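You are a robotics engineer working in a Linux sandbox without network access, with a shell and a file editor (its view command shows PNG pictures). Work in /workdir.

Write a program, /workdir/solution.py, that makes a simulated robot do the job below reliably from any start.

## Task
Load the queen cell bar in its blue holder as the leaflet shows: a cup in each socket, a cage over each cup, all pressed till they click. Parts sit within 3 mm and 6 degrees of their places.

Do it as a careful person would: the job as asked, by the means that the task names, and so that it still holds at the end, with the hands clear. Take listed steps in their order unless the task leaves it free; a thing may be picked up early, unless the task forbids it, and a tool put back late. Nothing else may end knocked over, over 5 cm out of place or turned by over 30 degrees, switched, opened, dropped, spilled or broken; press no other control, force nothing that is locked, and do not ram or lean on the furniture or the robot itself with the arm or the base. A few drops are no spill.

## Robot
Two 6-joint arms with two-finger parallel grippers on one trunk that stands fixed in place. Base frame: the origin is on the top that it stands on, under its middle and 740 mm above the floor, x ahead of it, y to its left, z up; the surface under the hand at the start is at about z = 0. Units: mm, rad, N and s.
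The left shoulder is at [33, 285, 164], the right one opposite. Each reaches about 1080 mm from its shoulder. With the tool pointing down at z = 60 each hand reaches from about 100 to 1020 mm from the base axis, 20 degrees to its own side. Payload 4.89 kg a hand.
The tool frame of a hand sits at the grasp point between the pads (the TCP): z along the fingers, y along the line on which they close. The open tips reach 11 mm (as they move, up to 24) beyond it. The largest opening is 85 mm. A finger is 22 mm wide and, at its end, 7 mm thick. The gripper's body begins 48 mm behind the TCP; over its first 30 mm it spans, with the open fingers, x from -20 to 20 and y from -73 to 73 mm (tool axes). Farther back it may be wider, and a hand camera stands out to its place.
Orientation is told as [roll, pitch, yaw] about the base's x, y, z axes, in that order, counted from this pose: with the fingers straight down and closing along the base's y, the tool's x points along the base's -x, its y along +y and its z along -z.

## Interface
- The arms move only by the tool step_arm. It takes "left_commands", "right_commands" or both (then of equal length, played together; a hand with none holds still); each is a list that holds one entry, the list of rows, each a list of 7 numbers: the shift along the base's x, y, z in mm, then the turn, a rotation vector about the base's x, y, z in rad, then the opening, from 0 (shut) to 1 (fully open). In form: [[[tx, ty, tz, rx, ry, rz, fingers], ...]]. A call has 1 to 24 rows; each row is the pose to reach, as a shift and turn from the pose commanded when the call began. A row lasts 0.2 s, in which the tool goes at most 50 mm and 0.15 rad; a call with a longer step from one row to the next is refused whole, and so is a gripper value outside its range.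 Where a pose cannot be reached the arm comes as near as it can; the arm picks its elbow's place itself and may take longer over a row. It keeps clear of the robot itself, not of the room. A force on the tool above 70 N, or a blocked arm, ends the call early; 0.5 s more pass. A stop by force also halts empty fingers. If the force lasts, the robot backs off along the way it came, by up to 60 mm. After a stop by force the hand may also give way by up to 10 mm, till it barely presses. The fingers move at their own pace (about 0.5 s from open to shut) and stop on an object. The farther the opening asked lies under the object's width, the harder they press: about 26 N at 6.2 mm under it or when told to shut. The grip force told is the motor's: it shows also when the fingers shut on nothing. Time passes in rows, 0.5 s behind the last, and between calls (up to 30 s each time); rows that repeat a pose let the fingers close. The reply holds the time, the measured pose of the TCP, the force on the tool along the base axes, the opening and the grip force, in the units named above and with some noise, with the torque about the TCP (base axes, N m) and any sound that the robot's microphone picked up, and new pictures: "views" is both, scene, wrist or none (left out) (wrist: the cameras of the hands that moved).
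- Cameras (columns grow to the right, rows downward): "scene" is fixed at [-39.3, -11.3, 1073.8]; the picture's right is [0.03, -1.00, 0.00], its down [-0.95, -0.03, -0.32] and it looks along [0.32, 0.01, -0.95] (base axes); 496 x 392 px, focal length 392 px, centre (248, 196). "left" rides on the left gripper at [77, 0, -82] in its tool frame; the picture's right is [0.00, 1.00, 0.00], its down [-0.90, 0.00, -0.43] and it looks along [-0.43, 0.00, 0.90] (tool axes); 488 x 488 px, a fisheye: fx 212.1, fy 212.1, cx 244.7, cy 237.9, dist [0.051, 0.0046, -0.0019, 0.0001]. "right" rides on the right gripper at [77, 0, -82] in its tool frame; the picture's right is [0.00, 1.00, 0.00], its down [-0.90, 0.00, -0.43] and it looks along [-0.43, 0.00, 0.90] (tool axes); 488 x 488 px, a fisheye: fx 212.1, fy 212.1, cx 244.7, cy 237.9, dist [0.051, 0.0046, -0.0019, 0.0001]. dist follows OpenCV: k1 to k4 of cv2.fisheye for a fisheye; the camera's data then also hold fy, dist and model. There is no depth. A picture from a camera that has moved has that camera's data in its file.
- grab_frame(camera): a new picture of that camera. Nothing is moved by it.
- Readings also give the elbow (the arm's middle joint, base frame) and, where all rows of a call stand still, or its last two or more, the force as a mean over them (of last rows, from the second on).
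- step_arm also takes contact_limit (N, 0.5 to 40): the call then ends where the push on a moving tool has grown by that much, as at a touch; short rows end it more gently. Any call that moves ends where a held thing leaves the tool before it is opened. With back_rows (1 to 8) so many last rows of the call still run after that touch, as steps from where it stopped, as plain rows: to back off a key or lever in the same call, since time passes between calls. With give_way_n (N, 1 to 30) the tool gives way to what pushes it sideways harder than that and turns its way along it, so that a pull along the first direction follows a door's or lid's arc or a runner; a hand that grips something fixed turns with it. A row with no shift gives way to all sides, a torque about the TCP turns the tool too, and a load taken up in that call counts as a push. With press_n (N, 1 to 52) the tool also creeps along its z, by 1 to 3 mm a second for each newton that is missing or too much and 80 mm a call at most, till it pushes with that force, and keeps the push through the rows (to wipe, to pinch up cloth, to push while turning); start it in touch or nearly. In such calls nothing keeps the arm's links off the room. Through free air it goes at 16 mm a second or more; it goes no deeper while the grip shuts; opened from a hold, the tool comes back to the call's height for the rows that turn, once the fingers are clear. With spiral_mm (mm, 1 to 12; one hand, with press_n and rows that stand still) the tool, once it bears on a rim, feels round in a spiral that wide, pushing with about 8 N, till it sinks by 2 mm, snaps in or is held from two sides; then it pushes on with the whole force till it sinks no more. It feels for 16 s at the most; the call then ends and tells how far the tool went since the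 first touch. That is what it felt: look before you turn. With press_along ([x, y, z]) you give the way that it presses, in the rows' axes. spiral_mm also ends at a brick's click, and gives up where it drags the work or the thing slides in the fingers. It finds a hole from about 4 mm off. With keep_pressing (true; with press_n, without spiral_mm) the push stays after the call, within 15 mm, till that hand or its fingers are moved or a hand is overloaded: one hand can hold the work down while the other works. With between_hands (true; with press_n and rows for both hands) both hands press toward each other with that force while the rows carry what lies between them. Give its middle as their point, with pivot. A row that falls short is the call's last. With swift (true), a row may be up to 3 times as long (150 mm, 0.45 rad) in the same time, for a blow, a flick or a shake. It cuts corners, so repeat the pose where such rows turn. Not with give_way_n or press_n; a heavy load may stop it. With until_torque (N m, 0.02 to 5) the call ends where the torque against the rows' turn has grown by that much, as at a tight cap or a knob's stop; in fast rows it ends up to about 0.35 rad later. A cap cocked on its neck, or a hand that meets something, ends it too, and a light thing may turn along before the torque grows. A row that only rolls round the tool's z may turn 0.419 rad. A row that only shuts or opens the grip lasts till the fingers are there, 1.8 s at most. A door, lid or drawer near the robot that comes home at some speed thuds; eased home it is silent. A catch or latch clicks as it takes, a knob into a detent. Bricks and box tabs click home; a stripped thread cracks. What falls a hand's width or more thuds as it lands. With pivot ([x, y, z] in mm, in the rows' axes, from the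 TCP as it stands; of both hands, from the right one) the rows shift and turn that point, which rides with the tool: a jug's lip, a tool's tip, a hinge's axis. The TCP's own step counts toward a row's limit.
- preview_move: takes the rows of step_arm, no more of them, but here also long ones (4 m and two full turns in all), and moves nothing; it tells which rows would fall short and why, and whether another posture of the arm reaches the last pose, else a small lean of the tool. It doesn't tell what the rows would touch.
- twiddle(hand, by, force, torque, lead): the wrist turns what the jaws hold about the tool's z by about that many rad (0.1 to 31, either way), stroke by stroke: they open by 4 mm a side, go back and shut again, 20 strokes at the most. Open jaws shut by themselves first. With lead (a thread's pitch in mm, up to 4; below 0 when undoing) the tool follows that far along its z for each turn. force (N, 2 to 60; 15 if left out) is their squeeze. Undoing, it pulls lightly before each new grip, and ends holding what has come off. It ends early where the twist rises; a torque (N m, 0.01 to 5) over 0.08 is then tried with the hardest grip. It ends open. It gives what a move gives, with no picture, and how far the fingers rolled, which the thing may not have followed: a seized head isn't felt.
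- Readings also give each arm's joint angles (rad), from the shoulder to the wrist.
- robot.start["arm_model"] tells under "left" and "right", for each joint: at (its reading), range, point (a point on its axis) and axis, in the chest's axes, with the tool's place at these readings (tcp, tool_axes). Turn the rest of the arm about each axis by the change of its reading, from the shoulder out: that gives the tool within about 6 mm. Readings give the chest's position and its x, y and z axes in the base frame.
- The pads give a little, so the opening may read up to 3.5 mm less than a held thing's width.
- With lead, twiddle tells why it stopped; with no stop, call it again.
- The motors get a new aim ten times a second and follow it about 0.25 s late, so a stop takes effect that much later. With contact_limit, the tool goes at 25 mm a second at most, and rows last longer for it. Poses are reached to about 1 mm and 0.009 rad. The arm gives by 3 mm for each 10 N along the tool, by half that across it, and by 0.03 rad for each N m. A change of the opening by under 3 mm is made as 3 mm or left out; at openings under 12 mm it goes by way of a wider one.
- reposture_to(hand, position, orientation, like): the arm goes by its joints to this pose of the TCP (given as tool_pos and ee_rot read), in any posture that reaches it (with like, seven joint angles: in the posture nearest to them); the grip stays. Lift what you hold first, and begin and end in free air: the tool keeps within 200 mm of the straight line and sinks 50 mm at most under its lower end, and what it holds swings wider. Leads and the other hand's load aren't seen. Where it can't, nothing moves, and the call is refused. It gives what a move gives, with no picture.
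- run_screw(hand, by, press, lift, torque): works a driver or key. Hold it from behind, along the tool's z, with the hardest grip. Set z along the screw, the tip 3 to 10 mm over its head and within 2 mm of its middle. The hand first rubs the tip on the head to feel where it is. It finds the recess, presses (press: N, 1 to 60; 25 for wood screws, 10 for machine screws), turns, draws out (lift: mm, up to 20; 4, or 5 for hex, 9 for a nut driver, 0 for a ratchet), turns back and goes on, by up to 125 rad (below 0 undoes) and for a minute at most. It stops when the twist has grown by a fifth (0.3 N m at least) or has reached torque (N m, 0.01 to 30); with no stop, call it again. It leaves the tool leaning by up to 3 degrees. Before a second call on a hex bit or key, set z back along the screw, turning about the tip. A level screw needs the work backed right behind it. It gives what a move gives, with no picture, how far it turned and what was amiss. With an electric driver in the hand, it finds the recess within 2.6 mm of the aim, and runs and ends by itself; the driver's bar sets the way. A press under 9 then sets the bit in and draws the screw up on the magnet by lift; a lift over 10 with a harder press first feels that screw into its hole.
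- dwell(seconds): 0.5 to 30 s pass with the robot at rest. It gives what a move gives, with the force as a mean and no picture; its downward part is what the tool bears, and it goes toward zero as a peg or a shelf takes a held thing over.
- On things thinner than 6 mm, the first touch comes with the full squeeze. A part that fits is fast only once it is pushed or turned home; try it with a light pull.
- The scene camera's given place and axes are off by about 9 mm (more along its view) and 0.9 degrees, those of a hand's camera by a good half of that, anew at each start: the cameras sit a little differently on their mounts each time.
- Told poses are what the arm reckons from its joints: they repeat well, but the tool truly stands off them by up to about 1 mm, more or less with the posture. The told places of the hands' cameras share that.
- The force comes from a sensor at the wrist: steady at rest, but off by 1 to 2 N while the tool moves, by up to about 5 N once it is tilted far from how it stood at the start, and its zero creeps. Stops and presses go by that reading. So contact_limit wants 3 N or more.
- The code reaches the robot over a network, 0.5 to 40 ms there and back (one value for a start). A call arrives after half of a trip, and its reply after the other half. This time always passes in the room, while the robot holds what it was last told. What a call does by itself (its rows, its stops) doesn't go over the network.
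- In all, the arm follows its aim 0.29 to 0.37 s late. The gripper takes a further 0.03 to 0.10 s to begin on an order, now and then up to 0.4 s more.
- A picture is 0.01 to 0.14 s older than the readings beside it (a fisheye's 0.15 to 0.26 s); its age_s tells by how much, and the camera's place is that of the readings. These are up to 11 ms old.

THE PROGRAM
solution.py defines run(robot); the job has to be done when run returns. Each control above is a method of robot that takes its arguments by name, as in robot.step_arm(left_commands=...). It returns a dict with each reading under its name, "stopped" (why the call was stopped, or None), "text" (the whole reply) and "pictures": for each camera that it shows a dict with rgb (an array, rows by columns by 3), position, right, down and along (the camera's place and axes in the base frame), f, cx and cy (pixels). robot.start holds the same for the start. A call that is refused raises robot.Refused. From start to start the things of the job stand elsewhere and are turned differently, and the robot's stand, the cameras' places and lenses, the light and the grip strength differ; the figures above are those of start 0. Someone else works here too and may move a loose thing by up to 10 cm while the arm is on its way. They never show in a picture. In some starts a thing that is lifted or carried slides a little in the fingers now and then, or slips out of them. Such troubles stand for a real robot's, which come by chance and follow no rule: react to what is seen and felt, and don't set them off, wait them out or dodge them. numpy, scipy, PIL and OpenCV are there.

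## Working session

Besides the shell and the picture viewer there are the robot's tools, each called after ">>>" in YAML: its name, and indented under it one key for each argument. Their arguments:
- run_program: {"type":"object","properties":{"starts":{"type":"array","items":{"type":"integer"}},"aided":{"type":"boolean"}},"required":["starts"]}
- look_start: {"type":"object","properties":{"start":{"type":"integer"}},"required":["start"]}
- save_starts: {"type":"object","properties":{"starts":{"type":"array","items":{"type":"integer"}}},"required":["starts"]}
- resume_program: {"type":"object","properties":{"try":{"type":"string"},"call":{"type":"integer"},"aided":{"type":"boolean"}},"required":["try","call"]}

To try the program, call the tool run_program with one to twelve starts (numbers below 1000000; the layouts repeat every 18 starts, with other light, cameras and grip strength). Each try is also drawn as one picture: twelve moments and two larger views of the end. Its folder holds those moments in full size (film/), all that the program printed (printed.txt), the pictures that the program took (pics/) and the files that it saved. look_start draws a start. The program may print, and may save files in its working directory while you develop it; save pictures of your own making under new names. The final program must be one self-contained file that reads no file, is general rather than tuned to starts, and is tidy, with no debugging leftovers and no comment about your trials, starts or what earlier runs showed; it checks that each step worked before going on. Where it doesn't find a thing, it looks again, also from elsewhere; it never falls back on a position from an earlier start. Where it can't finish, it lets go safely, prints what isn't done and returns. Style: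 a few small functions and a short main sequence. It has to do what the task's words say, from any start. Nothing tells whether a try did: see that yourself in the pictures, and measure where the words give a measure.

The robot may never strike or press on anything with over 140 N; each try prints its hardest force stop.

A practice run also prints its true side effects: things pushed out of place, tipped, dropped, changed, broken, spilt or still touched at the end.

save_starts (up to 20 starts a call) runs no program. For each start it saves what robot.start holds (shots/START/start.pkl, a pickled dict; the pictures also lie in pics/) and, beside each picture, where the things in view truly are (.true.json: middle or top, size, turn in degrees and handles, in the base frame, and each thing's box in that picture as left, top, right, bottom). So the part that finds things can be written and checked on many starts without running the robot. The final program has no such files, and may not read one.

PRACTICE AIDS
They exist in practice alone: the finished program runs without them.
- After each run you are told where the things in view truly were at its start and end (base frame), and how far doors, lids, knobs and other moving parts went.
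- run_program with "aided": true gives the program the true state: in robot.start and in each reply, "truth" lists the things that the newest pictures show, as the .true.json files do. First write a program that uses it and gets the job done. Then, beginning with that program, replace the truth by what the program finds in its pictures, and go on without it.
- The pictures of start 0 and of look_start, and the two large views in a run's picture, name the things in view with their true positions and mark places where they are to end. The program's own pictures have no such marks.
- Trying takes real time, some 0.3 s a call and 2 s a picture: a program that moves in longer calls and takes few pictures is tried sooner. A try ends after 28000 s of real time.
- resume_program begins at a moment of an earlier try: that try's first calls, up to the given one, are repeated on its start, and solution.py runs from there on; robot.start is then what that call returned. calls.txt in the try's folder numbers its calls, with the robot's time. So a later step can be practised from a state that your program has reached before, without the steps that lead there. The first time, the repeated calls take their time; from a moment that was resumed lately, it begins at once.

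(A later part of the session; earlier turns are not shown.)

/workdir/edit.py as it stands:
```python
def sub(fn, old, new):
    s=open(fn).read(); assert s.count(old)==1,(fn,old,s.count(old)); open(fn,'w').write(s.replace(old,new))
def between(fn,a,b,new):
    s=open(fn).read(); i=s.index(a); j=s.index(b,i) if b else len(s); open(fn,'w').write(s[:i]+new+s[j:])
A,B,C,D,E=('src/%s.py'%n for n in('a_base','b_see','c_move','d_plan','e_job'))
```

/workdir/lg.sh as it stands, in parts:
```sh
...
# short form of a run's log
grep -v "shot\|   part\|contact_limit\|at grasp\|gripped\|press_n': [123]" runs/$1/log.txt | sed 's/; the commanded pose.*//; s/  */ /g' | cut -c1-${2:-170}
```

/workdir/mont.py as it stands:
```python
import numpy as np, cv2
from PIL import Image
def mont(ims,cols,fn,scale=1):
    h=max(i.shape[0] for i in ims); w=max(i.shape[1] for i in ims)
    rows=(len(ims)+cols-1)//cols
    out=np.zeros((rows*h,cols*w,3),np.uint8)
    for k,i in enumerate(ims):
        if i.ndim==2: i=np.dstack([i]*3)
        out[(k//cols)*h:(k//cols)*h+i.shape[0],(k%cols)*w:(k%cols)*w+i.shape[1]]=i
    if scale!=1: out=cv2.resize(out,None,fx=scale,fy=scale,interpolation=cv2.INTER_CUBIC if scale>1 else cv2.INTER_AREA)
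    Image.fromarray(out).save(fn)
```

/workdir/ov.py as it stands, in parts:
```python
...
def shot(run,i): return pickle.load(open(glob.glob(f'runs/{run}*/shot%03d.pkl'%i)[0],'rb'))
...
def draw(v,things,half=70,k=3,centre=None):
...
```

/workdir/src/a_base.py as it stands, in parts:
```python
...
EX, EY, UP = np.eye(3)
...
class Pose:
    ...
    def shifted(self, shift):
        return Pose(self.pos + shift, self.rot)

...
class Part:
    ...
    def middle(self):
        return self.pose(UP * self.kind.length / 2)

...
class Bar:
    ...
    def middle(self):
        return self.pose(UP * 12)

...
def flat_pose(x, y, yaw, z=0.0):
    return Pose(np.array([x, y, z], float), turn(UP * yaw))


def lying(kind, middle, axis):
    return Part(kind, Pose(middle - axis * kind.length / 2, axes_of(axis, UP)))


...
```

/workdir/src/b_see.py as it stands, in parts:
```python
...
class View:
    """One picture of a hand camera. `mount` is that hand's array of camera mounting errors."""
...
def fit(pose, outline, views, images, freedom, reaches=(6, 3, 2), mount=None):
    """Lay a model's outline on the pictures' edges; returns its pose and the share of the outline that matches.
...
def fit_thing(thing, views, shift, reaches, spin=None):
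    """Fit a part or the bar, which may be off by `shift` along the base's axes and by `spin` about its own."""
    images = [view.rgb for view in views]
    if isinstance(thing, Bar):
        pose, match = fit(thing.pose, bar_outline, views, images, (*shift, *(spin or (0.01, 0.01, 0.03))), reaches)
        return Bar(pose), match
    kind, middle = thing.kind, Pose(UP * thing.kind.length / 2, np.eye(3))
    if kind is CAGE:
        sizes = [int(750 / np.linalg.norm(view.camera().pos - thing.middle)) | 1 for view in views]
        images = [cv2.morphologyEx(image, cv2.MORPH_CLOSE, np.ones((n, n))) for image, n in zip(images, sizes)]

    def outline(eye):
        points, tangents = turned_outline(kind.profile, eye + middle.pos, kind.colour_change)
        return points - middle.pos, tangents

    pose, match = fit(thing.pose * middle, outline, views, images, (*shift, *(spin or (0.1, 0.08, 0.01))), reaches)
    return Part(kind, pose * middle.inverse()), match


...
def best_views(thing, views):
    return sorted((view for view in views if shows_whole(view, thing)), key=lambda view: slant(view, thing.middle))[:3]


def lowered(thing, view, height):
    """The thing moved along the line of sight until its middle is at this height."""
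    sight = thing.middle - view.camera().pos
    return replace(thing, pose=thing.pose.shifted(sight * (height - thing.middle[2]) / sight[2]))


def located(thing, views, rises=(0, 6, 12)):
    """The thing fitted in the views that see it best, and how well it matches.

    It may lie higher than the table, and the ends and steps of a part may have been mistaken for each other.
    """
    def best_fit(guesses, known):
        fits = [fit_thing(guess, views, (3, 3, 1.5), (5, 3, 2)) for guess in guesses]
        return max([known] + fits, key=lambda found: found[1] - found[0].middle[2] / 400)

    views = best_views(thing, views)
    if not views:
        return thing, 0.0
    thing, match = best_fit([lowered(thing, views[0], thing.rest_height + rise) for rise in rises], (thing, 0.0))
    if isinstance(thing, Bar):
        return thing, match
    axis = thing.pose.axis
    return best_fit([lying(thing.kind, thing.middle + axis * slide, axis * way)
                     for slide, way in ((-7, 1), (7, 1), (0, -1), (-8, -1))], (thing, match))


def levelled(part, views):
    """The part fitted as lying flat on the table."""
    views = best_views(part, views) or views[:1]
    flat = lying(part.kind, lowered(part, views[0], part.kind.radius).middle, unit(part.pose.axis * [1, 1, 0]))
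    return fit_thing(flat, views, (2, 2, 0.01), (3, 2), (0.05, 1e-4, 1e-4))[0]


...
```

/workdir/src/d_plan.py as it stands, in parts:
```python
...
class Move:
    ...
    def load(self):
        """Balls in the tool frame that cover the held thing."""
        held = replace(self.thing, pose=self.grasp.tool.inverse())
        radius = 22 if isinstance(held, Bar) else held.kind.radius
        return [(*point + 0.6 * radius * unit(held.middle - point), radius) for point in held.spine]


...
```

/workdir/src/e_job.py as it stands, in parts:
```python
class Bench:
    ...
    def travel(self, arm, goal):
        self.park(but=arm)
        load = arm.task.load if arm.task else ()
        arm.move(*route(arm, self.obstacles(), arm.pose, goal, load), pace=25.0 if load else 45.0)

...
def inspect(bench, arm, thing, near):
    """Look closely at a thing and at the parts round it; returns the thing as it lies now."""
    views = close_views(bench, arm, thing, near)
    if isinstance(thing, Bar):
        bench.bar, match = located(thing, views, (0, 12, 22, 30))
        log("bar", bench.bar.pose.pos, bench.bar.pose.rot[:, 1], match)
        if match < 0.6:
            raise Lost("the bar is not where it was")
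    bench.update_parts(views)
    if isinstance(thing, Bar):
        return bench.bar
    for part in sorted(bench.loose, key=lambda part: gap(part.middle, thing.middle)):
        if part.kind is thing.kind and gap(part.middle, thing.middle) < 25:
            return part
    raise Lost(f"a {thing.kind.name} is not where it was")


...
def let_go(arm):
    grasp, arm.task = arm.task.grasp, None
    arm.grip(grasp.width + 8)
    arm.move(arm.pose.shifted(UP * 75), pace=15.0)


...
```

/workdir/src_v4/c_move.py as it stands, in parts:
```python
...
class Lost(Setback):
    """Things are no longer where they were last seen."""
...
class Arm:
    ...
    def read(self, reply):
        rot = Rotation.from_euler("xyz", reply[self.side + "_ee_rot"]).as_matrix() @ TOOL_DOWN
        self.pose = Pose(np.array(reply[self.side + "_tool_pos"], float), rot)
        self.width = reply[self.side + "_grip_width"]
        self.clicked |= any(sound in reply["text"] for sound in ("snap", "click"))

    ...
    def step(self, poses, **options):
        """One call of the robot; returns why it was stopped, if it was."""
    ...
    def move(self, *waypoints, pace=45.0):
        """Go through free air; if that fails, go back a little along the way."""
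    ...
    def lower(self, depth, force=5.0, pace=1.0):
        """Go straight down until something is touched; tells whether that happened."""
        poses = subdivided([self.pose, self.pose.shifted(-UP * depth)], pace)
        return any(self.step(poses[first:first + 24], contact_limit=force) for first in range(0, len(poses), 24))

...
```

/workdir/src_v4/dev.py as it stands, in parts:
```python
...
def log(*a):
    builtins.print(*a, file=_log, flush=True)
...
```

```bash
cd /workdir && grep -n "^bar\|SETBACK\|shot" runs/022_start208/log.txt | cut -c1-110 | sed -n 42,110p; python - <<'EOF'
import pickle,glob
last=None
for f in sorted(glob.glob('runs/022_start208/shot*.pkl')):
    s=pickle.load(open(f,'rb'))
    for t in s['truth'] or []:
        if t['name']=='cell bar':
            k=(t['centre'],t['yaw'],t.get('tilt'))
            if k!=last: print(f[-7:-4],k)
            last=k
EOF
```

```text
81:MISSED roller cage [421.0, 2.0, 14.0] tilt 90 holder [134.26 -84.75  14.02] shots 20
82:MISSED queen cell cup [226.0, 4.0, 9.0] tilt 90 holder [-60.74 -83.1    9.  ] shots 20
83:MISSED queen cell cup [373.0, 84.0, 9.0] tilt 90 holder [86.12 -2.84  9.01] shots 20
84:MISSED queen cell cup [127.0, 215.0, 9.0] tilt 90 holder [-160.12  127.72    8.98] shots 20
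85:FALSE cup [308.52 583.53  16.14] shots 20
86:FALSE cup [370.92 210.98   8.5 ] shots 20
87:FALSE cup [127.11 206.06   8.5 ] shots 20
88:FALSE cage [421.18  -6.79  13.75] shots 20
89:FALSE cup [225.67  -1.71  18.95] shots 20
90:FALSE cup [373.69  75.09   8.5 ] shots 20
91:FALSE cup [126.23 118.33   8.5 ] shots 20
92:FALSE cup [137.81 161.35  11.94] shots 20
94:  shot 28 left [209.  111.2 104.5] cpu 50
95:  shot 29 left [182.   36.  104.8] cpu 50
96:bar [138.04  95.44  -0.66] [-0.11  0.99 -0.  ] 0.3512476007677543
97:SETBACK the bar is not where it was
98:  shot 30 right [ 475.1 -330.6  218.3] cpu 50
99:  shot 31 right [ 309.9 -330.   218.5] cpu 50
100:  shot 32 right [266.9 -90.1 218.1] cpu 50
101:  shot 33 right [474.7 -90.1 248.1] cpu 50
102:  shot 34 left [474.7 379.3 218.5] cpu 50
103:  shot 35 left [310.9 379.8 217.7] cpu 50
104:  shot 36 left [266.6 140.4 218. ] cpu 50
105:  shot 37 left [475.1 140.  307.9] cpu 50
121:MISSED queen cell cup [370.0, 220.0, 9.0] tilt 90 holder [ 82.88 133.16   9.01] shots 30
122:MISSED queen cell cup [127.0, 215.0, 9.0] tilt 90 holder [-160.12  127.72    8.98] shots 30
123:FALSE cup [123.44 224.09   8.5 ] shots 30
124:FALSE cup [367.37 228.36   8.5 ] shots 30
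125:FALSE cup [318.26 587.96  23.44] shots 30
126:FALSE cup [142.22 162.64  19.7 ] shots 30
127:FALSE cup [127.86 110.22   8.5 ] shots 30
128:FALSE cup [126.   203.25   8.5 ] shots 30
131:  shot 38 right [158.2 -13.7 104.2] cpu 70
132:  shot 39 right [185.8  60.6 103.5] cpu 70
144:  shot 40 left [207.8  31.2 105. ] cpu 73
145:  shot 41 left [139.2  -9.5 104.2] cpu 73
146:bar [140.71  59.36   8.34] [-0.17  0.99 -0.02] 0.4806763285024155
147:SETBACK the bar is not where it was
148:  shot 42 right [ 475.3 -329.9  218.3] cpu 73
149:  shot 43 right [ 309.6 -329.9  218.1] cpu 73
150:  shot 44 right [267.  -90.2 217.4] cpu 73
151:  shot 45 right [475.6 -90.2 248.1] cpu 73
152:  shot 46 left [475.1 379.8 218.2] cpu 73
153:  shot 47 left [310.1 380.2 218.2] cpu 73
154:  shot 48 left [267.  140.  217.9] cpu 73
155:  shot 49 left [475.5 140.5 307.5] cpu 73
171:MISSED queen cell cup [370.0, 220.0, 9.0] tilt 90 holder [ 82.88 133.16   9.01] shots 42
172:MISSED queen cell cup [127.0, 215.0, 9.0] tilt 90 holder [-160.12  127.72    8.98] shots 42
173:FALSE cup [360.94 221.5    8.5 ] shots 42
174:FALSE cup [117.12 216.49   8.5 ] shots 42
175:FALSE cup [317.45 590.52  14.26] shots 42
176:FALSE cup [133.54 107.13   8.5 ] shots 42
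177:FALSE cup [138.07 170.35  13.11] shots 42
178:FALSE cup [123.19 198.08   8.5 ] shots 42
181:  shot 50 left [199.2 -36.  185. ] cpu 93
182:  shot 51 left [120.2 -49.3 185. ] cpu 94
183:bar [138.78  64.29   1.03] [-0.15  0.99  0.01] 0.6943866943866944
203:  shot 52 left [336.7  35.9 126.9] cpu 97
204:  shot 53 left [258.1  22.2 126.2] cpu 97
205:bar [282.57  85.87  27.7 ] [-0.01  1.   -0.02] 0.6376146788990825
208:SETBACK the bar does not sit in the holder
210:  shot 54 right [302.2 154.4 132.6] cpu 99
211:  shot 55 right [354.1  93.6 132.4] cpu 99
212:bar [281.16  85.96   9.29] [-0.    1.   -0.01] 0.3372093023255814
213:SETBACK the bar is not where it was
214:  shot 56 right [ 474.8 -329.7  217.8] cpu 99
215:  shot 57 right [ 310.1 -330.1  217.8] cpu 99
216:  shot 58 right [267.  -90.5 218.5] cpu 99
217:  shot 59 right [474.7 -89.9 263.4] cpu 99
000 ([144.0, 59.0, 12.0], -82.0, 0)
052 ([288.0, 81.0, 39.0], -91.0, 3)
066 ([284.0, 70.0, 38.0], -88.0, 4)
```

```bash
cd /workdir && grep -n "^bar\|SETBACK\|shot\|surveyed" runs/022_start208/log.txt | cut -c1-110 | sed -n 66,130p | grep -v "218\.\|217\."; cat > t_bar.py <<'EOF'
import sys,glob,pickle,re,time
exec(open('ov.py').read().split("if __name__")[0])
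ML=np.array([-7.73,7.87,0.52,0,0,0.])
S=[shot('022_start208',i) for i in range(8,12)]
vs=[View(s['pic'],Pose(s['p'],s['R']),s['w'],ML) for s in S]
ML[:]=0
print(fit(flat_pose(290,90,0),holder_outline,vs,[v.rgb[...,2]-v.rgb[...,0] for v in vs],(10,10,.5,1e-3,1e-3,.05),(20,14,10,6,4,2,2),ML)[1],ML)
def V(i):
    s=shot('022_start208',i); return View(s['pic'],Pose(s['p'],s['R']),s['w'],ML if s['side']=='left' else s['mount'])
def truth(i):
    return [(t['centre'],t['yaw'],t['tilt']) for t in shot('022_start208',i)['truth'] if t['name']=='cell bar']
if __name__=='__main__':
    ims=[]
    for pair in ((52,53),(54,55)):
        vs=[V(i) for i in pair]
        b,m=located(Bar(flat_pose(290,90,0,22)),vs,(0,12,22,30)); print(pair,truth(pair[0]),b.pose.pos,b.pose.rot[:,1],m)
        ims+=[draw(v,[b],half=150,k=1.6) for v in vs]
    mont(ims,2,'v/a.png')
EOF
python t_bar.py
```

```text
105:  shot 37 left [475.1 140.  307.9] cpu 50
120:surveyed 14 bar [144.  62.   0.] leaflet [436.  70.   0.] [(array([286., 362.]), 20), (array([ 306., -168.
121:MISSED queen cell cup [370.0, 220.0, 9.0] tilt 90 holder [ 82.88 133.16   9.01] shots 30
122:MISSED queen cell cup [127.0, 215.0, 9.0] tilt 90 holder [-160.12  127.72    8.98] shots 30
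123:FALSE cup [123.44 224.09   8.5 ] shots 30
124:FALSE cup [367.37 228.36   8.5 ] shots 30
125:FALSE cup [318.26 587.96  23.44] shots 30
126:FALSE cup [142.22 162.64  19.7 ] shots 30
127:FALSE cup [127.86 110.22   8.5 ] shots 30
128:FALSE cup [126.   203.25   8.5 ] shots 30
131:  shot 38 right [158.2 -13.7 104.2] cpu 70
132:  shot 39 right [185.8  60.6 103.5] cpu 70
144:  shot 40 left [207.8  31.2 105. ] cpu 73
145:  shot 41 left [139.2  -9.5 104.2] cpu 73
146:bar [140.71  59.36   8.34] [-0.17  0.99 -0.02] 0.4806763285024155
147:SETBACK the bar is not where it was
151:  shot 45 right [475.6 -90.2 248.1] cpu 73
155:  shot 49 left [475.5 140.5 307.5] cpu 73
170:surveyed 14 bar [142.  60.   0.] leaflet [432.  62.   0.] [(array([282., 356.]), 20), (array([ 306., -168.
171:MISSED queen cell cup [370.0, 220.0, 9.0] tilt 90 holder [ 82.88 133.16   9.01] shots 42
172:MISSED queen cell cup [127.0, 215.0, 9.0] tilt 90 holder [-160.12  127.72    8.98] shots 42
173:FALSE cup [360.94 221.5    8.5 ] shots 42
174:FALSE cup [117.12 216.49   8.5 ] shots 42
175:FALSE cup [317.45 590.52  14.26] shots 42
176:FALSE cup [133.54 107.13   8.5 ] shots 42
177:FALSE cup [138.07 170.35  13.11] shots 42
178:FALSE cup [123.19 198.08   8.5 ] shots 42
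181:  shot 50 left [199.2 -36.  185. ] cpu 93
182:  shot 51 left [120.2 -49.3 185. ] cpu 94
183:bar [138.78  64.29   1.03] [-0.15  0.99  0.01] 0.6943866943866944
203:  shot 52 left [336.7  35.9 126.9] cpu 97
204:  shot 53 left [258.1  22.2 126.2] cpu 97
205:bar [282.57  85.87  27.7 ] [-0.01  1.   -0.02] 0.6376146788990825
208:SETBACK the bar does not sit in the holder
210:  shot 54 right [302.2 154.4 132.6] cpu 99
211:  shot 55 right [354.1  93.6 132.4] cpu 99
212:bar [281.16  85.96   9.29] [-0.    1.   -0.01] 0.3372093023255814
213:SETBACK the bar is not where it was
217:  shot 59 right [474.7 -89.9 263.4] cpu 99
218:  shot 60 left [475.3 379.6 248.1] cpu 99
221:  shot 63 left [475.3 139.9 322.6] cpu 100
234:surveyed 14 bar [296.  78.   0.] leaflet [438. 130.   0.] [(array([ 304., -168.]), 10), (array([298., 354.
235:MISSED queen cell cup [370.0, 220.0, 9.0] tilt 90 holder [ 82.88 133.16   9.01] shots 56
236:MISSED roller cage [421.0, 2.0, 14.0] tilt 90 holder [134.26 -84.75  14.02] shots 56
237:MISSED queen cell cup [373.0, 84.0, 9.0] tilt 90 holder [86.12 -2.84  9.01] shots 56
238:MISSED queen cell cup [127.0, 215.0, 9.0] tilt 90 holder [-160.12  127.72    8.98] shots 56
239:FALSE cup [317.45 590.52  14.26] shots 56
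240:FALSE cup [119.72 222.33   8.5 ] shots 56
241:FALSE cup [378.61 216.49   8.5 ] shots 56
242:FALSE cup [134.83 211.9    8.5 ] shots 56
243:FALSE cage [429.62  -1.48  13.75] shots 56
244:FALSE cup [381.63  80.59   8.5 ] shots 56
245:FALSE cup [281.08 202.04  14.34] shots 56
0.9503105590062112 [-7.73  7.81  0.52 -0.    0.01 -0.  ]
(52, 53) [([288.0, 81.0, 39.0], -91.0, 3)] [293.42  93.65   3.9 ] [-0.01  1.    0.01] 0.46203904555314534
(54, 55) [([288.0, 81.0, 39.0], -91.0, 3)] [287.2   90.26  -1.81] [ 0.01  1.   -0.  ] 0.3448940269749518
```

View /workdir/v/a.png

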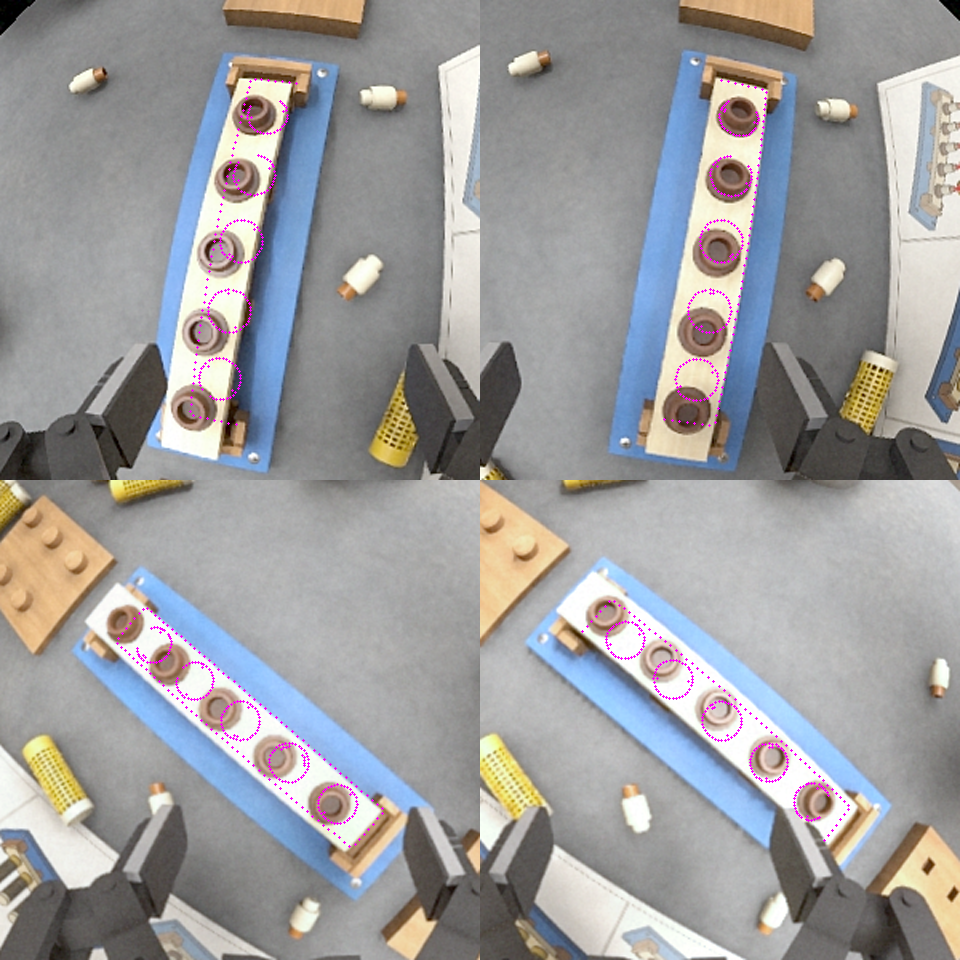

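```bash
cd /workdir && python - <<'EOF'
exec(open('edit.py').read())
between(B,'def located(','def levelled(','''def located(thing, views, rises=(0, 6, 12)):
    """The thing fitted in the views that see it best, and how well it matches.

    It may lie higher than the table or a little aside, and a part's ends may have been mistaken for each other.
    """
    def best_fit(guesses, known):
        fits = [fit_thing(guess, views, (3, 3, 1.5), (5, 3, 2)) for guess in guesses]
        return max([known] + fits, key=lambda found: found[1] - found[0].middle[2] / 400)

    views = best_views(thing, views)
    if not views:
        return thing, 0.0
    raised = [lowered(thing, views[0], thing.rest_height + rise) for rise in rises]
    thing, match = best_fit(raised, (thing, 0.0))
    if isinstance(thing, Bar):
        shifts = [flat_pose(x, y, 0) for x in (-6, 0, 6) for y in (-16, -8, 0, 8, 16) if match < 0.8]
        return best_fit([Bar(bar.pose * shift) for bar in raised for shift in shifts], (thing, match))
    axis = thing.pose.axis
    return best_fit([lying(thing.kind, thing.middle + axis * slide, axis * way)
                     for slide, way in ((-7, 1), (7, 1), (0, -1), (-8, -1))], (thing, match))


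''')
sub(B,'(spin or (0.01, 0.01, 0.03))','(spin or (0.02, 0.01, 0.03))')
EOF
python t_bar.py; grep -h "^bar" runs/02[0-2]*/log.txt | awk '{print $NF}' | sort -n | head -20 | cut -c1-4 | tr '\n' ' '
```

```text
0.9503105590062112 [-7.73  7.81  0.52 -0.    0.01 -0.  ]
(52, 53) [([288.0, 81.0, 39.0], -91.0, 3)] [288.15  80.71  27.84] [ 0.01  1.   -0.04] 0.993006993006993
(54, 55) [([288.0, 81.0, 39.0], -91.0, 3)] [288.29  80.44  27.94] [ 0.01  1.   -0.04] 0.9567779960707269
0.33 0.35 0.44 0.48 0.63 0.69 0.90 0.93 0.94 0.94 0.94 0.95 0.95 0.95 0.95 0.95 0.95 0.95 0.95 0.95 
```

```bash
cd /workdir && cat src/drop.py && sed -i 's/if match < 0.6:\n            raise Lost("the bar/X/' src/e_job.py && python - <<'EOF'
exec(open('edit.py').read())
sub(E,'''        if match < 0.6:
            raise Lost("the bar is not''','''        if match < 0.65:
            raise Lost("the bar is not''')
open('src/askew.py','w').write('''

import random
_insert, _n = insert, [0]
def insert(bench, move, lead_in):
    if isinstance(move.thing, Bar) and _n[0] < 3:
        rnd = random.Random(int(bench.holder.pos[0] * 1000) + _n[0])
        _n[0] += 1
        shift = flat_pose(rnd.uniform(-8, 8), rnd.choice((-1, 1)) * rnd.uniform(6, 16), rnd.uniform(-0.08, 0.08))
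        log("DROP askew", shift.pos, shift.rot[1, 0])
        goal = move.goal
        move.goal = goal * shift
        if _n[0] == 3:
            bench.travel(move.arm, move.goal.shifted(UP * 45) * move.grasp.tool)
            move.arm.opening = 60
            move.arm.step([move.arm.pose] * 3)
            move.arm.task = None
            raise Lost("dropped")
        start = move.goal.shifted(UP * (lead_in + 6)) * move.grasp.tool
        bench.travel(move.arm, start)
        move.arm.lower(21, 7, 1.5)
        let_go(move.arm)
        move.goal = goal
        return
    return _insert(bench, move, lead_in)
def set_part(bench, kind, socket):
    return True
''')
EOF
./build.sh src/dev.py src/askew.py
```

```text
# fault injection (development only)
_rng = None
_move = Arm.move
_count = [0]
def _dropping_move(self, *waypoints, pace=45.0):
    global _rng
    if _rng is None: _rng = np.random.default_rng(int(abs(self.robot.start["pictures"]["scene"]["position"][0]) * 1000))
    if self.task and len(waypoints) > 3 and _count[0] < 2 and _rng.random() < 0.45:
        poses = subdivided([self.pose, *waypoints], pace)
        k = int(_rng.uniform(0.45, 1.0) * len(poses))
        _move(self, *poses[:k], pace=50)
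        log("DROP", getattr(getattr(self.task.thing, "kind", None), "name", "bar"), self.pose.pos)
        _count[0] += 1
        self.opening, self.task = self.task.grasp.width + 16, None
        self.step(poses[k:k + 2] or [self.pose]); self.grip(self.opening)
        raise Lost("the thing slipped out of the fingers")
    _move(self, *waypoints, pace=pace)
Arm.move = _dropping_move
_achieve = achieve
def achieve(*a):
    _count[0] = 1
    return _achieve(*a)
print = lambda *a: builtins.print(*a) if not str(a[0]).startswith("Trying") else None
1404 solution.py
```

>>> run_program:
  starts: [208,209,210,211,212,213]
  aided: true

```text
start 208: the program ran to its end; ended at 803 s after 348 calls; force stops 0; side effects: none; picture: runs/023_start208/film.png
truly, at the start (base frame, mm): cell bar middle [144.0, 59.0, 12.0], turned -82.0 degrees; queen cell cup middle [370.0, 220.0, 9.0], turned 15.0 degrees; roller cage middle [174.0, -171.0, 14.0], turned 125.0 degrees; queen cell cup middle [296.0, 78.0, 21.0], turned 6.0 degrees; roller cage middle [421.0, 2.0, 14.0], turned 169.0 degrees; queen cell cup middle [226.0, 4.0, 9.0], turned 161.0 degrees; roller cage middle [291.0, -276.0, 14.0], turned -100.0 degrees; queen cell cup middle [373.0, 84.0, 9.0], turned -34.0 degrees; roller cage middle [175.0, -124.0, 14.0], turned -4.0 degrees; queen cell cup middle [127.0, 215.0, 9.0], turned 27.0 degrees; roller cage middle [288.0, -311.0, 14.0], turned 1.0 degrees; cell bar leaflet middle [532.0, 69.0, 133.0], turned -84.0 degrees; cage rack middle [304.0, -169.0, 11.0], turned -93.0 degrees
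truly, at the end (base frame, mm): cell bar middle [329.0, 39.0, 31.0], turned -153.0 degrees; queen cell cup middle [370.0, 220.0, 9.0], turned 15.0 degrees; roller cage middle [174.0, -171.0, 14.0], turned 125.0 degrees; queen cell cup middle [427.0, -169.0, 9.0], turned 150.0 degrees; roller cage middle [421.0, 2.0, 14.0], turned 169.0 degrees; queen cell cup middle [226.0, 7.0, 9.0], turned -107.0 degrees; roller cage middle [291.0, -276.0, 14.0], turned -100.0 degrees; queen cell cup middle [370.0, 86.0, 9.0], turned 146.0 degrees; roller cage middle [175.0, -124.0, 14.0], turned -4.0 degrees; queen cell cup middle [127.0, 215.0, 9.0], turned 27.0 degrees; roller cage middle [288.0, -311.0, 14.0], turned 1.0 degrees; cup rack middle [290.0, 355.0, 10.0], turned -90.0 degrees; frame bottom bar middle [320.0, 675.0, 25.0], turned -90.0 degrees; frame top bar middle [260.0, 675.0, 30.0], turned -90.0 degrees; bar rest middle [290.0, 675.0, 10.0], turned -90.0 degrees
Trying again: the bar does not sit in the holder
Trying again: the bar is not where it was
Trying again: nothing can be got at
Trying again: on a closer look there is no room for the fingers
Trying again: the fingers met something on the way down
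Trying again: nothing can be got at
Trying again: the fingers met something on the way down
Trying again: nothing can be got at
Trying again: the fingers met something on the way down
Not done: the bar, cup 1, cup 2, cup 3, cup 4, cup 5, cage 1, cage 2, cage 3, cage 4, cage 5

start 209: the program ran to its end; ended at 688 s after 326 calls; force stops 0; side effects: none; picture: runs/023_start209/film.png
truly, at the start (base frame, mm): cell bar middle [151.0, -53.0, 12.0], turned -90.0 degrees; queen cell cup middle [226.0, 387.0, 9.0], turned -87.0 degrees; roller cage middle [346.0, 43.0, 26.0], turned -15.0 degrees; queen cell cup middle [427.0, 224.0, 9.0], turned -105.0 degrees; roller cage middle [268.0, -103.0, 17.0], turned 54.0 degrees; queen cell cup middle [464.0, 283.0, 9.0], turned 177.0 degrees; roller cage middle [418.0, -52.0, 14.0], turned -129.0 degrees; queen cell cup middle [248.0, 220.0, 9.0], turned -60.0 degrees; roller cage middle [246.0, 40.0, 14.0], turned -4.0 degrees; queen cell cup middle [464.0, 213.0, 9.0], turned -105.0 degrees; roller cage middle [395.0, -330.0, 14.0], turned -11.0 degrees; cell bar leaflet middle [594.0, 52.0, 133.0], turned -90.0 degrees; cage rack middle [317.0, -212.0, 11.0], turned -97.0 degrees
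truly, at the end (base frame, mm): cell bar middle [340.0, 26.0, 39.0], turned -91.0 degrees; queen cell cup middle [226.0, 387.0, 9.0], turned -87.0 degrees; roller cage middle [460.0, 53.0, 14.0], turned -60.0 degrees; queen cell cup middle [427.0, 224.0, 9.0], turned -105.0 degrees; roller cage middle [458.0, -214.0, 14.0], turned -150.0 degrees; queen cell cup middle [464.0, 283.0, 9.0], turned 177.0 degrees; roller cage middle [418.0, -52.0, 14.0], turned -129.0 degrees; queen cell cup middle [248.0, 220.0, 9.0], turned -60.0 degrees; roller cage middle [246.0, 40.0, 14.0], turned -4.0 degrees; queen cell cup middle [464.0, 213.0, 9.0], turned -105.0 degrees; roller cage middle [395.0, -330.0, 14.0], turned -11.0 degrees; frame bottom bar middle [370.0, 625.0, 25.0], turned -90.0 degrees; frame top bar middle [310.0, 625.0, 30.0], turned -90.0 degrees; bar rest middle [340.0, 625.0, 10.0], turned -90.0 degrees; cup rack middle [340.0, 305.0, 10.0], turned -90.0 degrees; cage rack middle [317.0, -213.0, 11.0], turned -97.0 degrees
Trying again: the bar does not sit in the holder
Trying again: the bar does not sit in the holder
Trying again: dropped
Trying again: the bar was not found
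Trying again: nothing can be got at
Trying again: nothing can be got at
Trying again: nothing can be got at
Trying again: nothing can be got at
Trying again: the bar was not found
Not done: the bar, cup 1, cup 2, cup 3, cup 4, cup 5, cage 1, cage 2, cage 3, cage 4, cage 5

start 210: the program ran to its end; ended at 783 s after 350 calls; force stops 0; side effects: none; picture: runs/023_start210/film.png
truly, at the start (base frame, mm): cell bar middle [230.0, -232.0, 12.0], turned -90.0 degrees; queen cell cup middle [260.0, 340.0, 9.0], turned 176.0 degrees; roller cage middle [226.0, 195.0, 14.0], turned 127.0 degrees; queen cell cup middle [158.0, -46.0, 9.0], turned 2.0 degrees; roller cage middle [319.0, -7.0, 26.0], turned -43.0 degrees; queen cell cup middle [188.0, 51.0, 9.0], turned 87.0 degrees; roller cage middle [304.0, -82.0, 26.0], turned 152.0 degrees; queen cell cup middle [418.0, 73.0, 9.0], turned -128.0 degrees; roller cage middle [358.0, -382.0, 14.0], turned -166.0 degrees; queen cell cup middle [364.0, 381.0, 9.0], turned 112.0 degrees; roller cage middle [414.0, -72.0, 20.0], turned 127.0 degrees; cell bar leaflet middle [616.0, -111.0, 133.0], turned -92.0 degrees; cup rack middle [340.0, 255.0, 10.0], turned -90.0 degrees; cage rack middle [340.0, -275.0, 11.0], turned -90.0 degrees
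truly, at the end (base frame, mm): cell bar middle [339.0, -24.0, 40.0], turned -86.0 degrees; queen cell cup middle [260.0, 340.0, 9.0], turned 176.0 degrees; roller cage middle [226.0, 195.0, 14.0], turned 127.0 degrees; queen cell cup middle [158.0, -46.0, 9.0], turned 2.0 degrees; roller cage middle [457.0, -4.0, 14.0], turned 180.0 degrees; queen cell cup middle [188.0, 51.0, 9.0], turned 87.0 degrees; roller cage middle [232.0, -6.0, 14.0], turned -180.0 degrees; queen cell cup middle [462.0, 161.0, 9.0], turned 30.0 degrees; roller cage middle [358.0, -382.0, 14.0], turned -166.0 degrees; queen cell cup middle [364.0, 381.0, 9.0], turned 112.0 degrees; roller cage middle [460.0, -156.0, 14.0], turned -180.0 degrees; frame bottom bar middle [370.0, 575.0, 25.0], turned -90.0 degrees; frame top bar middle [310.0, 575.0, 30.0], turned -90.0 degrees; bar rest middle [340.0, 575.0, 10.0], turned -90.0 degrees; cage rack middle [340.0, -275.0, 11.0], turned -90.0 degrees; cup rack middle [340.0, 255.0, 10.0], turned -90.0 degrees
Trying again: the bar does not sit in the holder
Trying again: the bar is not where it was
Trying again: nothing can be got at
Trying again: nothing can be got at
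Trying again: the bar was not found
Trying again: nothing can be got at
Trying again: nothing can be got at
Trying again: nothing can be got at
Not done: the bar, cup 1, cup 2, cup 3, cup 4, cup 5, cage 1, cage 2, cage 3, cage 4, cage 5

start 211: the program ran to its end; ended at 795 s after 349 calls; force stops 0; side effects: none; picture: runs/023_start211/film.png
truly, at the start (base frame, mm): cell bar middle [169.0, 140.0, 12.0], turned -114.0 degrees; queen cell cup middle [312.0, 380.0, 9.0], turned -51.0 degrees; roller cage middle [187.0, -78.0, 14.0], turned -138.0 degrees; queen cell cup middle [268.0, 180.0, 21.0], turned -138.0 degrees; roller cage middle [398.0, -250.0, 14.0], turned 73.0 degrees; roller cage middle [278.0, -276.0, 19.0], turned -158.0 degrees; queen cell cup middle [312.0, 341.0, 9.0], turned 146.0 degrees; roller cage middle [348.0, -170.0, 24.0], turned 95.0 degrees; queen cell cup middle [353.0, 170.0, 9.0], turned -73.0 degrees; roller cage middle [359.0, 20.0, 14.0], turned 81.0 degrees; cage rack middle [290.0, -175.0, 11.0], turned -90.0 degrees; frame bottom bar middle [320.0, 675.0, 25.0], turned -90.0 degrees; cell bar leaflet middle [552.0, 0.0, 133.0], turned -93.0 degrees; cup rack middle [385.0, 356.0, 10.0], turned -88.0 degrees; bar rest middle [290.0, 675.0, 10.0], turned -90.0 degrees
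truly, at the end (base frame, mm): cell bar middle [297.0, 106.0, 39.0], turned 94.0 degrees; queen cell cup middle [312.0, 380.0, 9.0], turned -51.0 degrees; roller cage middle [187.0, -78.0, 14.0], turned -138.0 degrees; queen cell cup middle [190.0, 10.0, 9.0], turned -120.0 degrees; roller cage middle [398.0, -250.0, 14.0], turned 73.0 degrees; queen cell cup middle [181.0, 378.0, 9.0], turned -132.0 degrees; roller cage middle [278.0, -276.0, 19.0], turned -158.0 degrees; queen cell cup middle [312.0, 341.0, 9.0], turned 146.0 degrees; roller cage middle [348.0, -170.0, 24.0], turned 95.0 degrees; queen cell cup middle [416.0, 24.0, 9.0], turned -150.0 degrees; roller cage middle [461.0, -334.0, 14.0], turned 60.0 degrees; cup rack middle [385.0, 356.0, 10.0], turned -88.0 degrees; frame bottom bar middle [320.0, 675.0, 25.0], turned -90.0 degrees; frame top bar middle [260.0, 675.0, 30.0], turned -90.0 degrees; bar rest middle [290.0, 675.0, 10.0], turned -90.0 degrees
Trying again: the bar does not sit in the holder
Trying again: the bar is not where it was
Trying again: nothing can be got at
Trying again: a cup is not where it was
Trying again: nothing can be got at
Trying again: nothing can be got at
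Trying again: the bar was not found
Trying again: nothing can be got at
Not done: the bar, cup 1, cup 2, cup 3, cup 4, cup 5, cage 1, cage 2, cage 3, cage 4, cage 5

start 212: the program ran to its end; ended at 798 s after 351 calls; force stops 0; side effects: none; picture: runs/023_start212/film.png
truly, at the start (base frame, mm): cell bar middle [110.0, 102.0, 12.0], turned -106.0 degrees; queen cell cup middle [454.0, 105.0, 9.0], turned 68.0 degrees; roller cage middle [202.0, 34.0, 14.0], turned -40.0 degrees; queen cell cup middle [342.0, -36.0, 21.0], turned -72.0 degrees; roller cage middle [242.0, 75.0, 14.0], turned -147.0 degrees; queen cell cup middle [420.0, 170.0, 9.0], turned -22.0 degrees; roller cage middle [470.0, -127.0, 14.0], turned 6.0 degrees; queen cell cup middle [400.0, 36.0, 9.0], turned 0.0 degrees; roller cage middle [438.0, -145.0, 14.0], turned 175.0 degrees; queen cell cup middle [245.0, 277.0, 9.0], turned 38.0 degrees; roller cage middle [459.0, -198.0, 14.0], turned 13.0 degrees; cell bar leaflet middle [605.0, 165.0, 133.0], turned -96.0 degrees; cup rack middle [340.0, 305.0, 10.0], turned -90.0 degrees; cage rack middle [340.0, -225.0, 11.0], turned -90.0 degrees
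truly, at the end (base frame, mm): cell bar middle [346.0, 46.0, 45.0], turned -86.0 degrees; queen cell cup middle [454.0, 105.0, 9.0], turned 68.0 degrees; roller cage middle [202.0, 34.0, 14.0], turned -40.0 degrees; queen cell cup middle [220.0, -81.0, 9.0], turned 60.0 degrees; roller cage middle [242.0, 75.0, 14.0], turned -147.0 degrees; queen cell cup middle [420.0, 170.0, 9.0], turned -22.0 degrees; roller cage middle [470.0, -127.0, 14.0], turned 6.0 degrees; queen cell cup middle [459.0, -349.0, 9.0], turned -60.0 degrees; roller cage middle [438.0, -145.0, 14.0], turned 175.0 degrees; queen cell cup middle [245.0, 277.0, 9.0], turned 38.0 degrees; roller cage middle [459.0, -198.0, 14.0], turned 13.0 degrees; frame bottom bar middle [370.0, 625.0, 25.0], turned -90.0 degrees; frame top bar middle [310.0, 625.0, 30.0], turned -90.0 degrees; bar rest middle [340.0, 625.0, 10.0], turned -90.0 degrees; cup rack middle [340.0, 305.0, 10.0], turned -90.0 degrees; cage rack middle [340.0, -225.0, 11.0], turned -90.0 degrees
Trying again: the bar does not sit in the holder
Trying again: the bar is not where it was
Trying again: nothing can be got at
Trying again: a cup is not where it was
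Trying again: nothing can be got at
Trying again: the bar was not found
Trying again: on a closer look there is no room for the fingers
Trying again: nothing can be got at
Trying again: on a closer look there is no room for the fingers
Trying again: nothing can be got at
Not done: the bar, cup 1, cup 2, cup 3, cup 4, cup 5, cage 1, cage 2, cage 3, cage 4, cage 5

start 213: the program ran to its end; ended at 772 s after 345 calls; force stops 0; side effects: none; picture: runs/023_start213/film.png
truly, at the start (base frame, mm): cell bar middle [188.0, 25.0, 12.0], turned -93.0 degrees; queen cell cup middle [374.0, 239.0, 9.0], turned 79.0 degrees; roller cage middle [176.0, -287.0, 14.0], turned -47.0 degrees; queen cell cup middle [117.0, 111.0, 9.0], turned -154.0 degrees; roller cage middle [402.0, -44.0, 14.0], turned -129.0 degrees; queen cell cup middle [296.0, 64.0, 21.0], turned 122.0 degrees; roller cage middle [328.0, 2.0, 26.0], turned 66.0 degrees; queen cell cup middle [262.0, -33.0, 21.0], turned 6.0 degrees; roller cage middle [171.0, -184.0, 14.0], turned -162.0 degrees; queen cell cup middle [149.0, 220.0, 9.0], turned 36.0 degrees; roller cage middle [415.0, -400.0, 19.0], turned 0.0 degrees; cell bar leaflet middle [555.0, 10.0, 133.0], turned -93.0 degrees; cage rack middle [356.0, -313.0, 11.0], turned -71.0 degrees; cup rack middle [290.0, 255.0, 10.0], turned -90.0 degrees
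truly, at the end (base frame, mm): cell bar middle [294.0, 3.0, 40.0], turned -98.0 degrees; queen cell cup middle [374.0, 239.0, 9.0], turned 79.0 degrees; roller cage middle [176.0, -287.0, 14.0], turned -47.0 degrees; queen cell cup middle [117.0, 111.0, 9.0], turned -154.0 degrees; roller cage middle [402.0, -44.0, 14.0], turned -129.0 degrees; queen cell cup middle [413.0, -154.0, 9.0], turned 120.0 degrees; roller cage middle [433.0, 325.0, 14.0], turned 0.0 degrees; queen cell cup middle [432.0, 147.0, 9.0], turned 30.0 degrees; roller cage middle [171.0, -184.0, 14.0], turned -162.0 degrees; queen cell cup middle [149.0, 220.0, 9.0], turned 36.0 degrees; roller cage middle [415.0, -400.0, 19.0], turned 0.0 degrees; frame bottom bar middle [320.0, 575.0, 25.0], turned -90.0 degrees; frame top bar middle [260.0, 575.0, 30.0], turned -90.0 degrees; bar rest middle [290.0, 575.0, 10.0], turned -90.0 degrees; cage rack middle [356.0, -313.0, 11.0], turned -71.0 degrees; cup rack middle [290.0, 255.0, 10.0], turned -90.0 degrees
Trying again: the bar is not where it was
Trying again: the bar does not sit in the holder
Trying again: the bar does not sit in the holder
Trying again: dropped
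Trying again: nothing can be got at
Trying again: nothing can be got at
Trying again: on a closer look there is no room for the fingers
Trying again: nothing can be got at
Trying again: nothing can be got at
Not done: the bar, cup 1, cup 2, cup 3, cup 4, cup 5, cage 1, cage 2, cage 3, cage 4, cage 5
```

```bash
cd /workdir && for s in 209 210 212; do echo == $s; grep -v "   part\|contact_limit\|preview\|shot \|at grasp\|gripped" runs/023_start$s/log.txt | sed 's/  */ /g' | cut -c1-130 | awk '/DROP/{f=1} f' | head -32; done
```

```text
== 209
DROP askew [ 6.61 -14.2 0. ] -0.004099973035505349
bar [346.79 25.8 28. ] [ 0.01 1. -0.05] 0.9655172413793104
SETBACK the bar does not sit in the holder
move right 12.0 [346.78 26.37 39.99] tool [ 0. -0.05 -1. ] [-0.01 -1. 0.05] to [340.04 39.93 22. ] [-0. -0. -1.] 54
bar [346.5 25.8 27.96] [ 0.01 1. -0.05] 0.9635535307517085
move right 12.0 [346.46 26.44 39.94] tool [ 0. -0.05 -1. ] [-0.01 -1. 0.05] to [340.04 39.93 22. ] [-0. -0. -1.] 54
DROP askew [ 6.34 12.54 0. ] 0.011010379938869125
bar [347.31 52.65 33.14] [-0.01 1. 0. ] 0.9786324786324786
SETBACK the bar does not sit in the holder
move right 12.0 [347.34 52.64 45.14] tool [-0. 0. -1.] [ 0.01 -1. -0. ] to [340.04 39.93 22. ] [-0. -0. -1.] 54
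bar [346.88 52.48 32.83] [-0.01 1. -0. ] 0.957983193277311
move right 12.0 [346.9 52.49 44.83] tool [-0. -0. -1.] [ 0.01 -1. 0. ] to [340.04 39.93 22. ] [-0. -0. -1.] 54
DROP askew [ 0.08 -14.1 0. ] -0.011937725772854886
SETBACK dropped
SETBACK the bar was not found
surveyed 10 bar [344. 24. 0.] leaflet [498. 56. 0.] [(array([342., 306.]), 20), (array([ 318., -210.]), 10), (array([341.79, 592.7
SETBACK nothing can be got at
surveyed 10 bar [336. 24. 0.] leaflet [496. 54. 0.] [(array([340., 306.]), 20), (array([ 318., -210.]), 10), (array([361.17, 613.8
SETBACK nothing can be got at
surveyed 10 bar [344. 28. 0.] leaflet [498. 52. 0.] [(array([ 318., -214.]), 10), (array([340., 306.]), 20)]
SETBACK nothing can be got at
surveyed 10 bar [334. 28. 0.] leaflet [496. 52. 0.] [(array([340., 304.]), 20), (array([ 318., -212.]), 10), (array([340., 609.]),
move right 11.4 [ 267.99 -102.82 13.75] tool [-0.3 0.23 -0.93] [-0.73 0.57 0.37] to [208. -66.18 14.75] [-0.19 0.32 -0.93] 41.5
move right 11.4 [ 267.88 -103.3 13.75] tool [-0.29 0.24 -0.93] [-0.71 0.6 0.37] to [ 442. -183.82 14.75] [ 0.19 -0.32 -0.93] 34.5
SETBACK nothing can be got at
SETBACK the bar was not found
== 210
DROP askew [ 3.22 -14.89 0. ] -0.057331287714748935
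bar [343.02 -24.95 27.9 ] [ 0.05 1. -0.05] 0.9733333333333334
SETBACK the bar does not sit in the holder
move right 12.0 [343.05 -24.38 39.89] tool [-0. -0.05 -1. ] [-0.05 -1. 0.05] to [340.08 -9.73 22. ] [-0. 0. -1.] 54
bar [343. -24.71 27.62] [ 0.05 1. -0.05] 0.9603960396039604
move right 12.0 [343.04 -24.14 39.6 ] tool [-0. -0.05 -1. ] [-0.05 -1. 0.05] to [340.08 -9.73 22. ] [-0. 0. -1.] 54
DROP askew [ 0.05 -13.06 0. ] 0.07743093520940388
bar [339.05 -23.78 28.69] [-0.04 1. -0.04] 0.55863539445629
SETBACK the bar is not where it was
surveyed 12 bar [334. -24. 0.] leaflet [ 518. -110. 0.] [(array([340., 254.]), 20), (array([ 340., -276.]), 10), (array([340., 556
FALSE cup [351.28 68.3 15.51] shots 30
FALSE cup [318.06 57.8 8.5 ] shots 30
move right 11.2 [417.33 72.91 8.5 ] tool [ 0. 0. -1.] [-0.6 -0.8 -0. ] to [468.25 145.71 9.5 ] [ 0. 0. -1.] 24.0
move right 11.2 [417.95 73.81 8.5 ] tool [ 0. 0. -1.] [-0.61 -0.8 -0. ] to [468.25 145.71 9.5 ] [ 0. 0. -1.] 24.0
SETBACK nothing can be got at
surveyed 10 bar [344. -22. 0.] leaflet [ 520. -108. 0.] [(array([ 340., -274.]), 10), (array([340., 256.]), 20), (array([339., 571
SETBACK nothing can be got at
SETBACK the bar was not found
surveyed 10 bar [344. -22. 0.] leaflet [ 520. -108. 0.] [(array([ 342., -274.]), 10), (array([340., 254.]), 20), (array([340.9 , 5
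SETBACK nothing can be got at
surveyed 10 bar [332. -26. 0.] leaflet [ 516. -110. 0.] [(array([ 340., -274.]), 10), (array([340., 256.]), 20), (array([339., 573
SETBACK nothing can be got at
surveyed 11 bar [334. -24. 0.] leaflet [ 518. -110. 0.] [(array([340., 254.]), 20), (array([ 340., -276.]), 10), (array([340., 558
FALSE cup [351.04 66.03 8.5 ] shots 72
SETBACK nothing can be got at
== 212
DROP askew [ -1.54 -10.17 0. ] -0.006804025539745244
bar [338.76 29.36 27.75] [ 0.01 1. -0.04] 0.9652173913043478
SETBACK the bar does not sit in the holder
move right 12.0 [338.76 29.87 39.74] tool [-0. -0.04 -1. ] [-0.01 -1. 0.04] to [339.87 39.9 22. ] [-0. -0. -1.] 54
bar [338.97 30.28 27.81] [ 0.01 1. -0.05] 0.9803921568627451
move right 12.0 [338.99 30.84 39.8 ] tool [-0. -0.05 -1. ] [-0.01 -1. 0.05] to [339.87 39.9 22. ] [-0. -0. -1.] 54
DROP askew [6.19 6.49 0. ] 0.06103444821539712
bar [346.29 46.48 31.4 ] [-0.03 1. -0.02] 0.4355179704016913
SETBACK the bar is not where it was
surveyed 10 bar [338. 46. 0.] leaflet [508. 174. 0.] [(array([ 340., -226.]), 10), (array([340., 304.]), 20), (array([340., 584.])
move right 7.7 [399.31 35.3 8.5 ] tool [-0. -0. -1.] [-1. 0.03 0. ] to [ 445.71 -358.25 9.5 ] [ 0. 0. -1.] 46
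move right 7.7 [398.76 37.32 8.5 ] tool [ 0. 0. -1.] [-1. 0.01 -0. ] to [ 445.71 -358.25 9.5 ] [ 0. 0. -1.] 46
SETBACK nothing can be got at
surveyed 12 bar [352. 42. 0.] leaflet [510. 176. 0.] [(array([ 340., -224.]), 10), (array([342., 306.]), 20), (array([341., 599.])
FALSE cup [330.76 159.41 19.05] shots 36
FALSE cup [320.46 -71.95 13.86] shots 36
move left -0.9 [330.76 159.41 19.05] tool [-0. -0.03 -1. ] [-1. 0. 0.] to [460. 218.5 9.5] [ 0. 0. -1.] 46
SETBACK a cup is not where it was
surveyed 12 bar [338. 42. 0.] leaflet [508. 176. 0.] [(array([ 340., -226.]), 10), (array([340., 306.]), 20), (array([340., 606.])
FALSE cup [319.11 151.44 17.17] shots 46
FALSE cup [319.84 -77.16 14.86] shots 46
SETBACK nothing can be got at
SETBACK the bar was not found
surveyed 12 bar [340. 46. 0.] leaflet [508. 176. 0.] [(array([340., 304.]), 20), (array([ 340., -224.]), 10), (array([339., 609.])
FALSE cup [319.29 154.19 18.52] shots 62
FALSE cup [320.71 -73.76 12.89] shots 62
move left -0.1 [319.29 154.19 18.52] tool [ 0.01 -0.11 -0.99] [-1. -0.09 0. ] to [474.29 226.75 9.5 ] [ 0. 0. -1.] 46
SETBACK on a closer look there is no room for the fingers
SETBACK nothing can be got at
surveyed 12 bar [338. 46. 0.] leaflet [508. 172. 0.] [(array([340., 304.]), 20), (array([ 340., -228.]), 10), (array([344.7 , 580.
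FALSE cup [319.99 155.04 17.28] shots 72
FALSE cup [318.79 -82.03 20.09] shots 72
```

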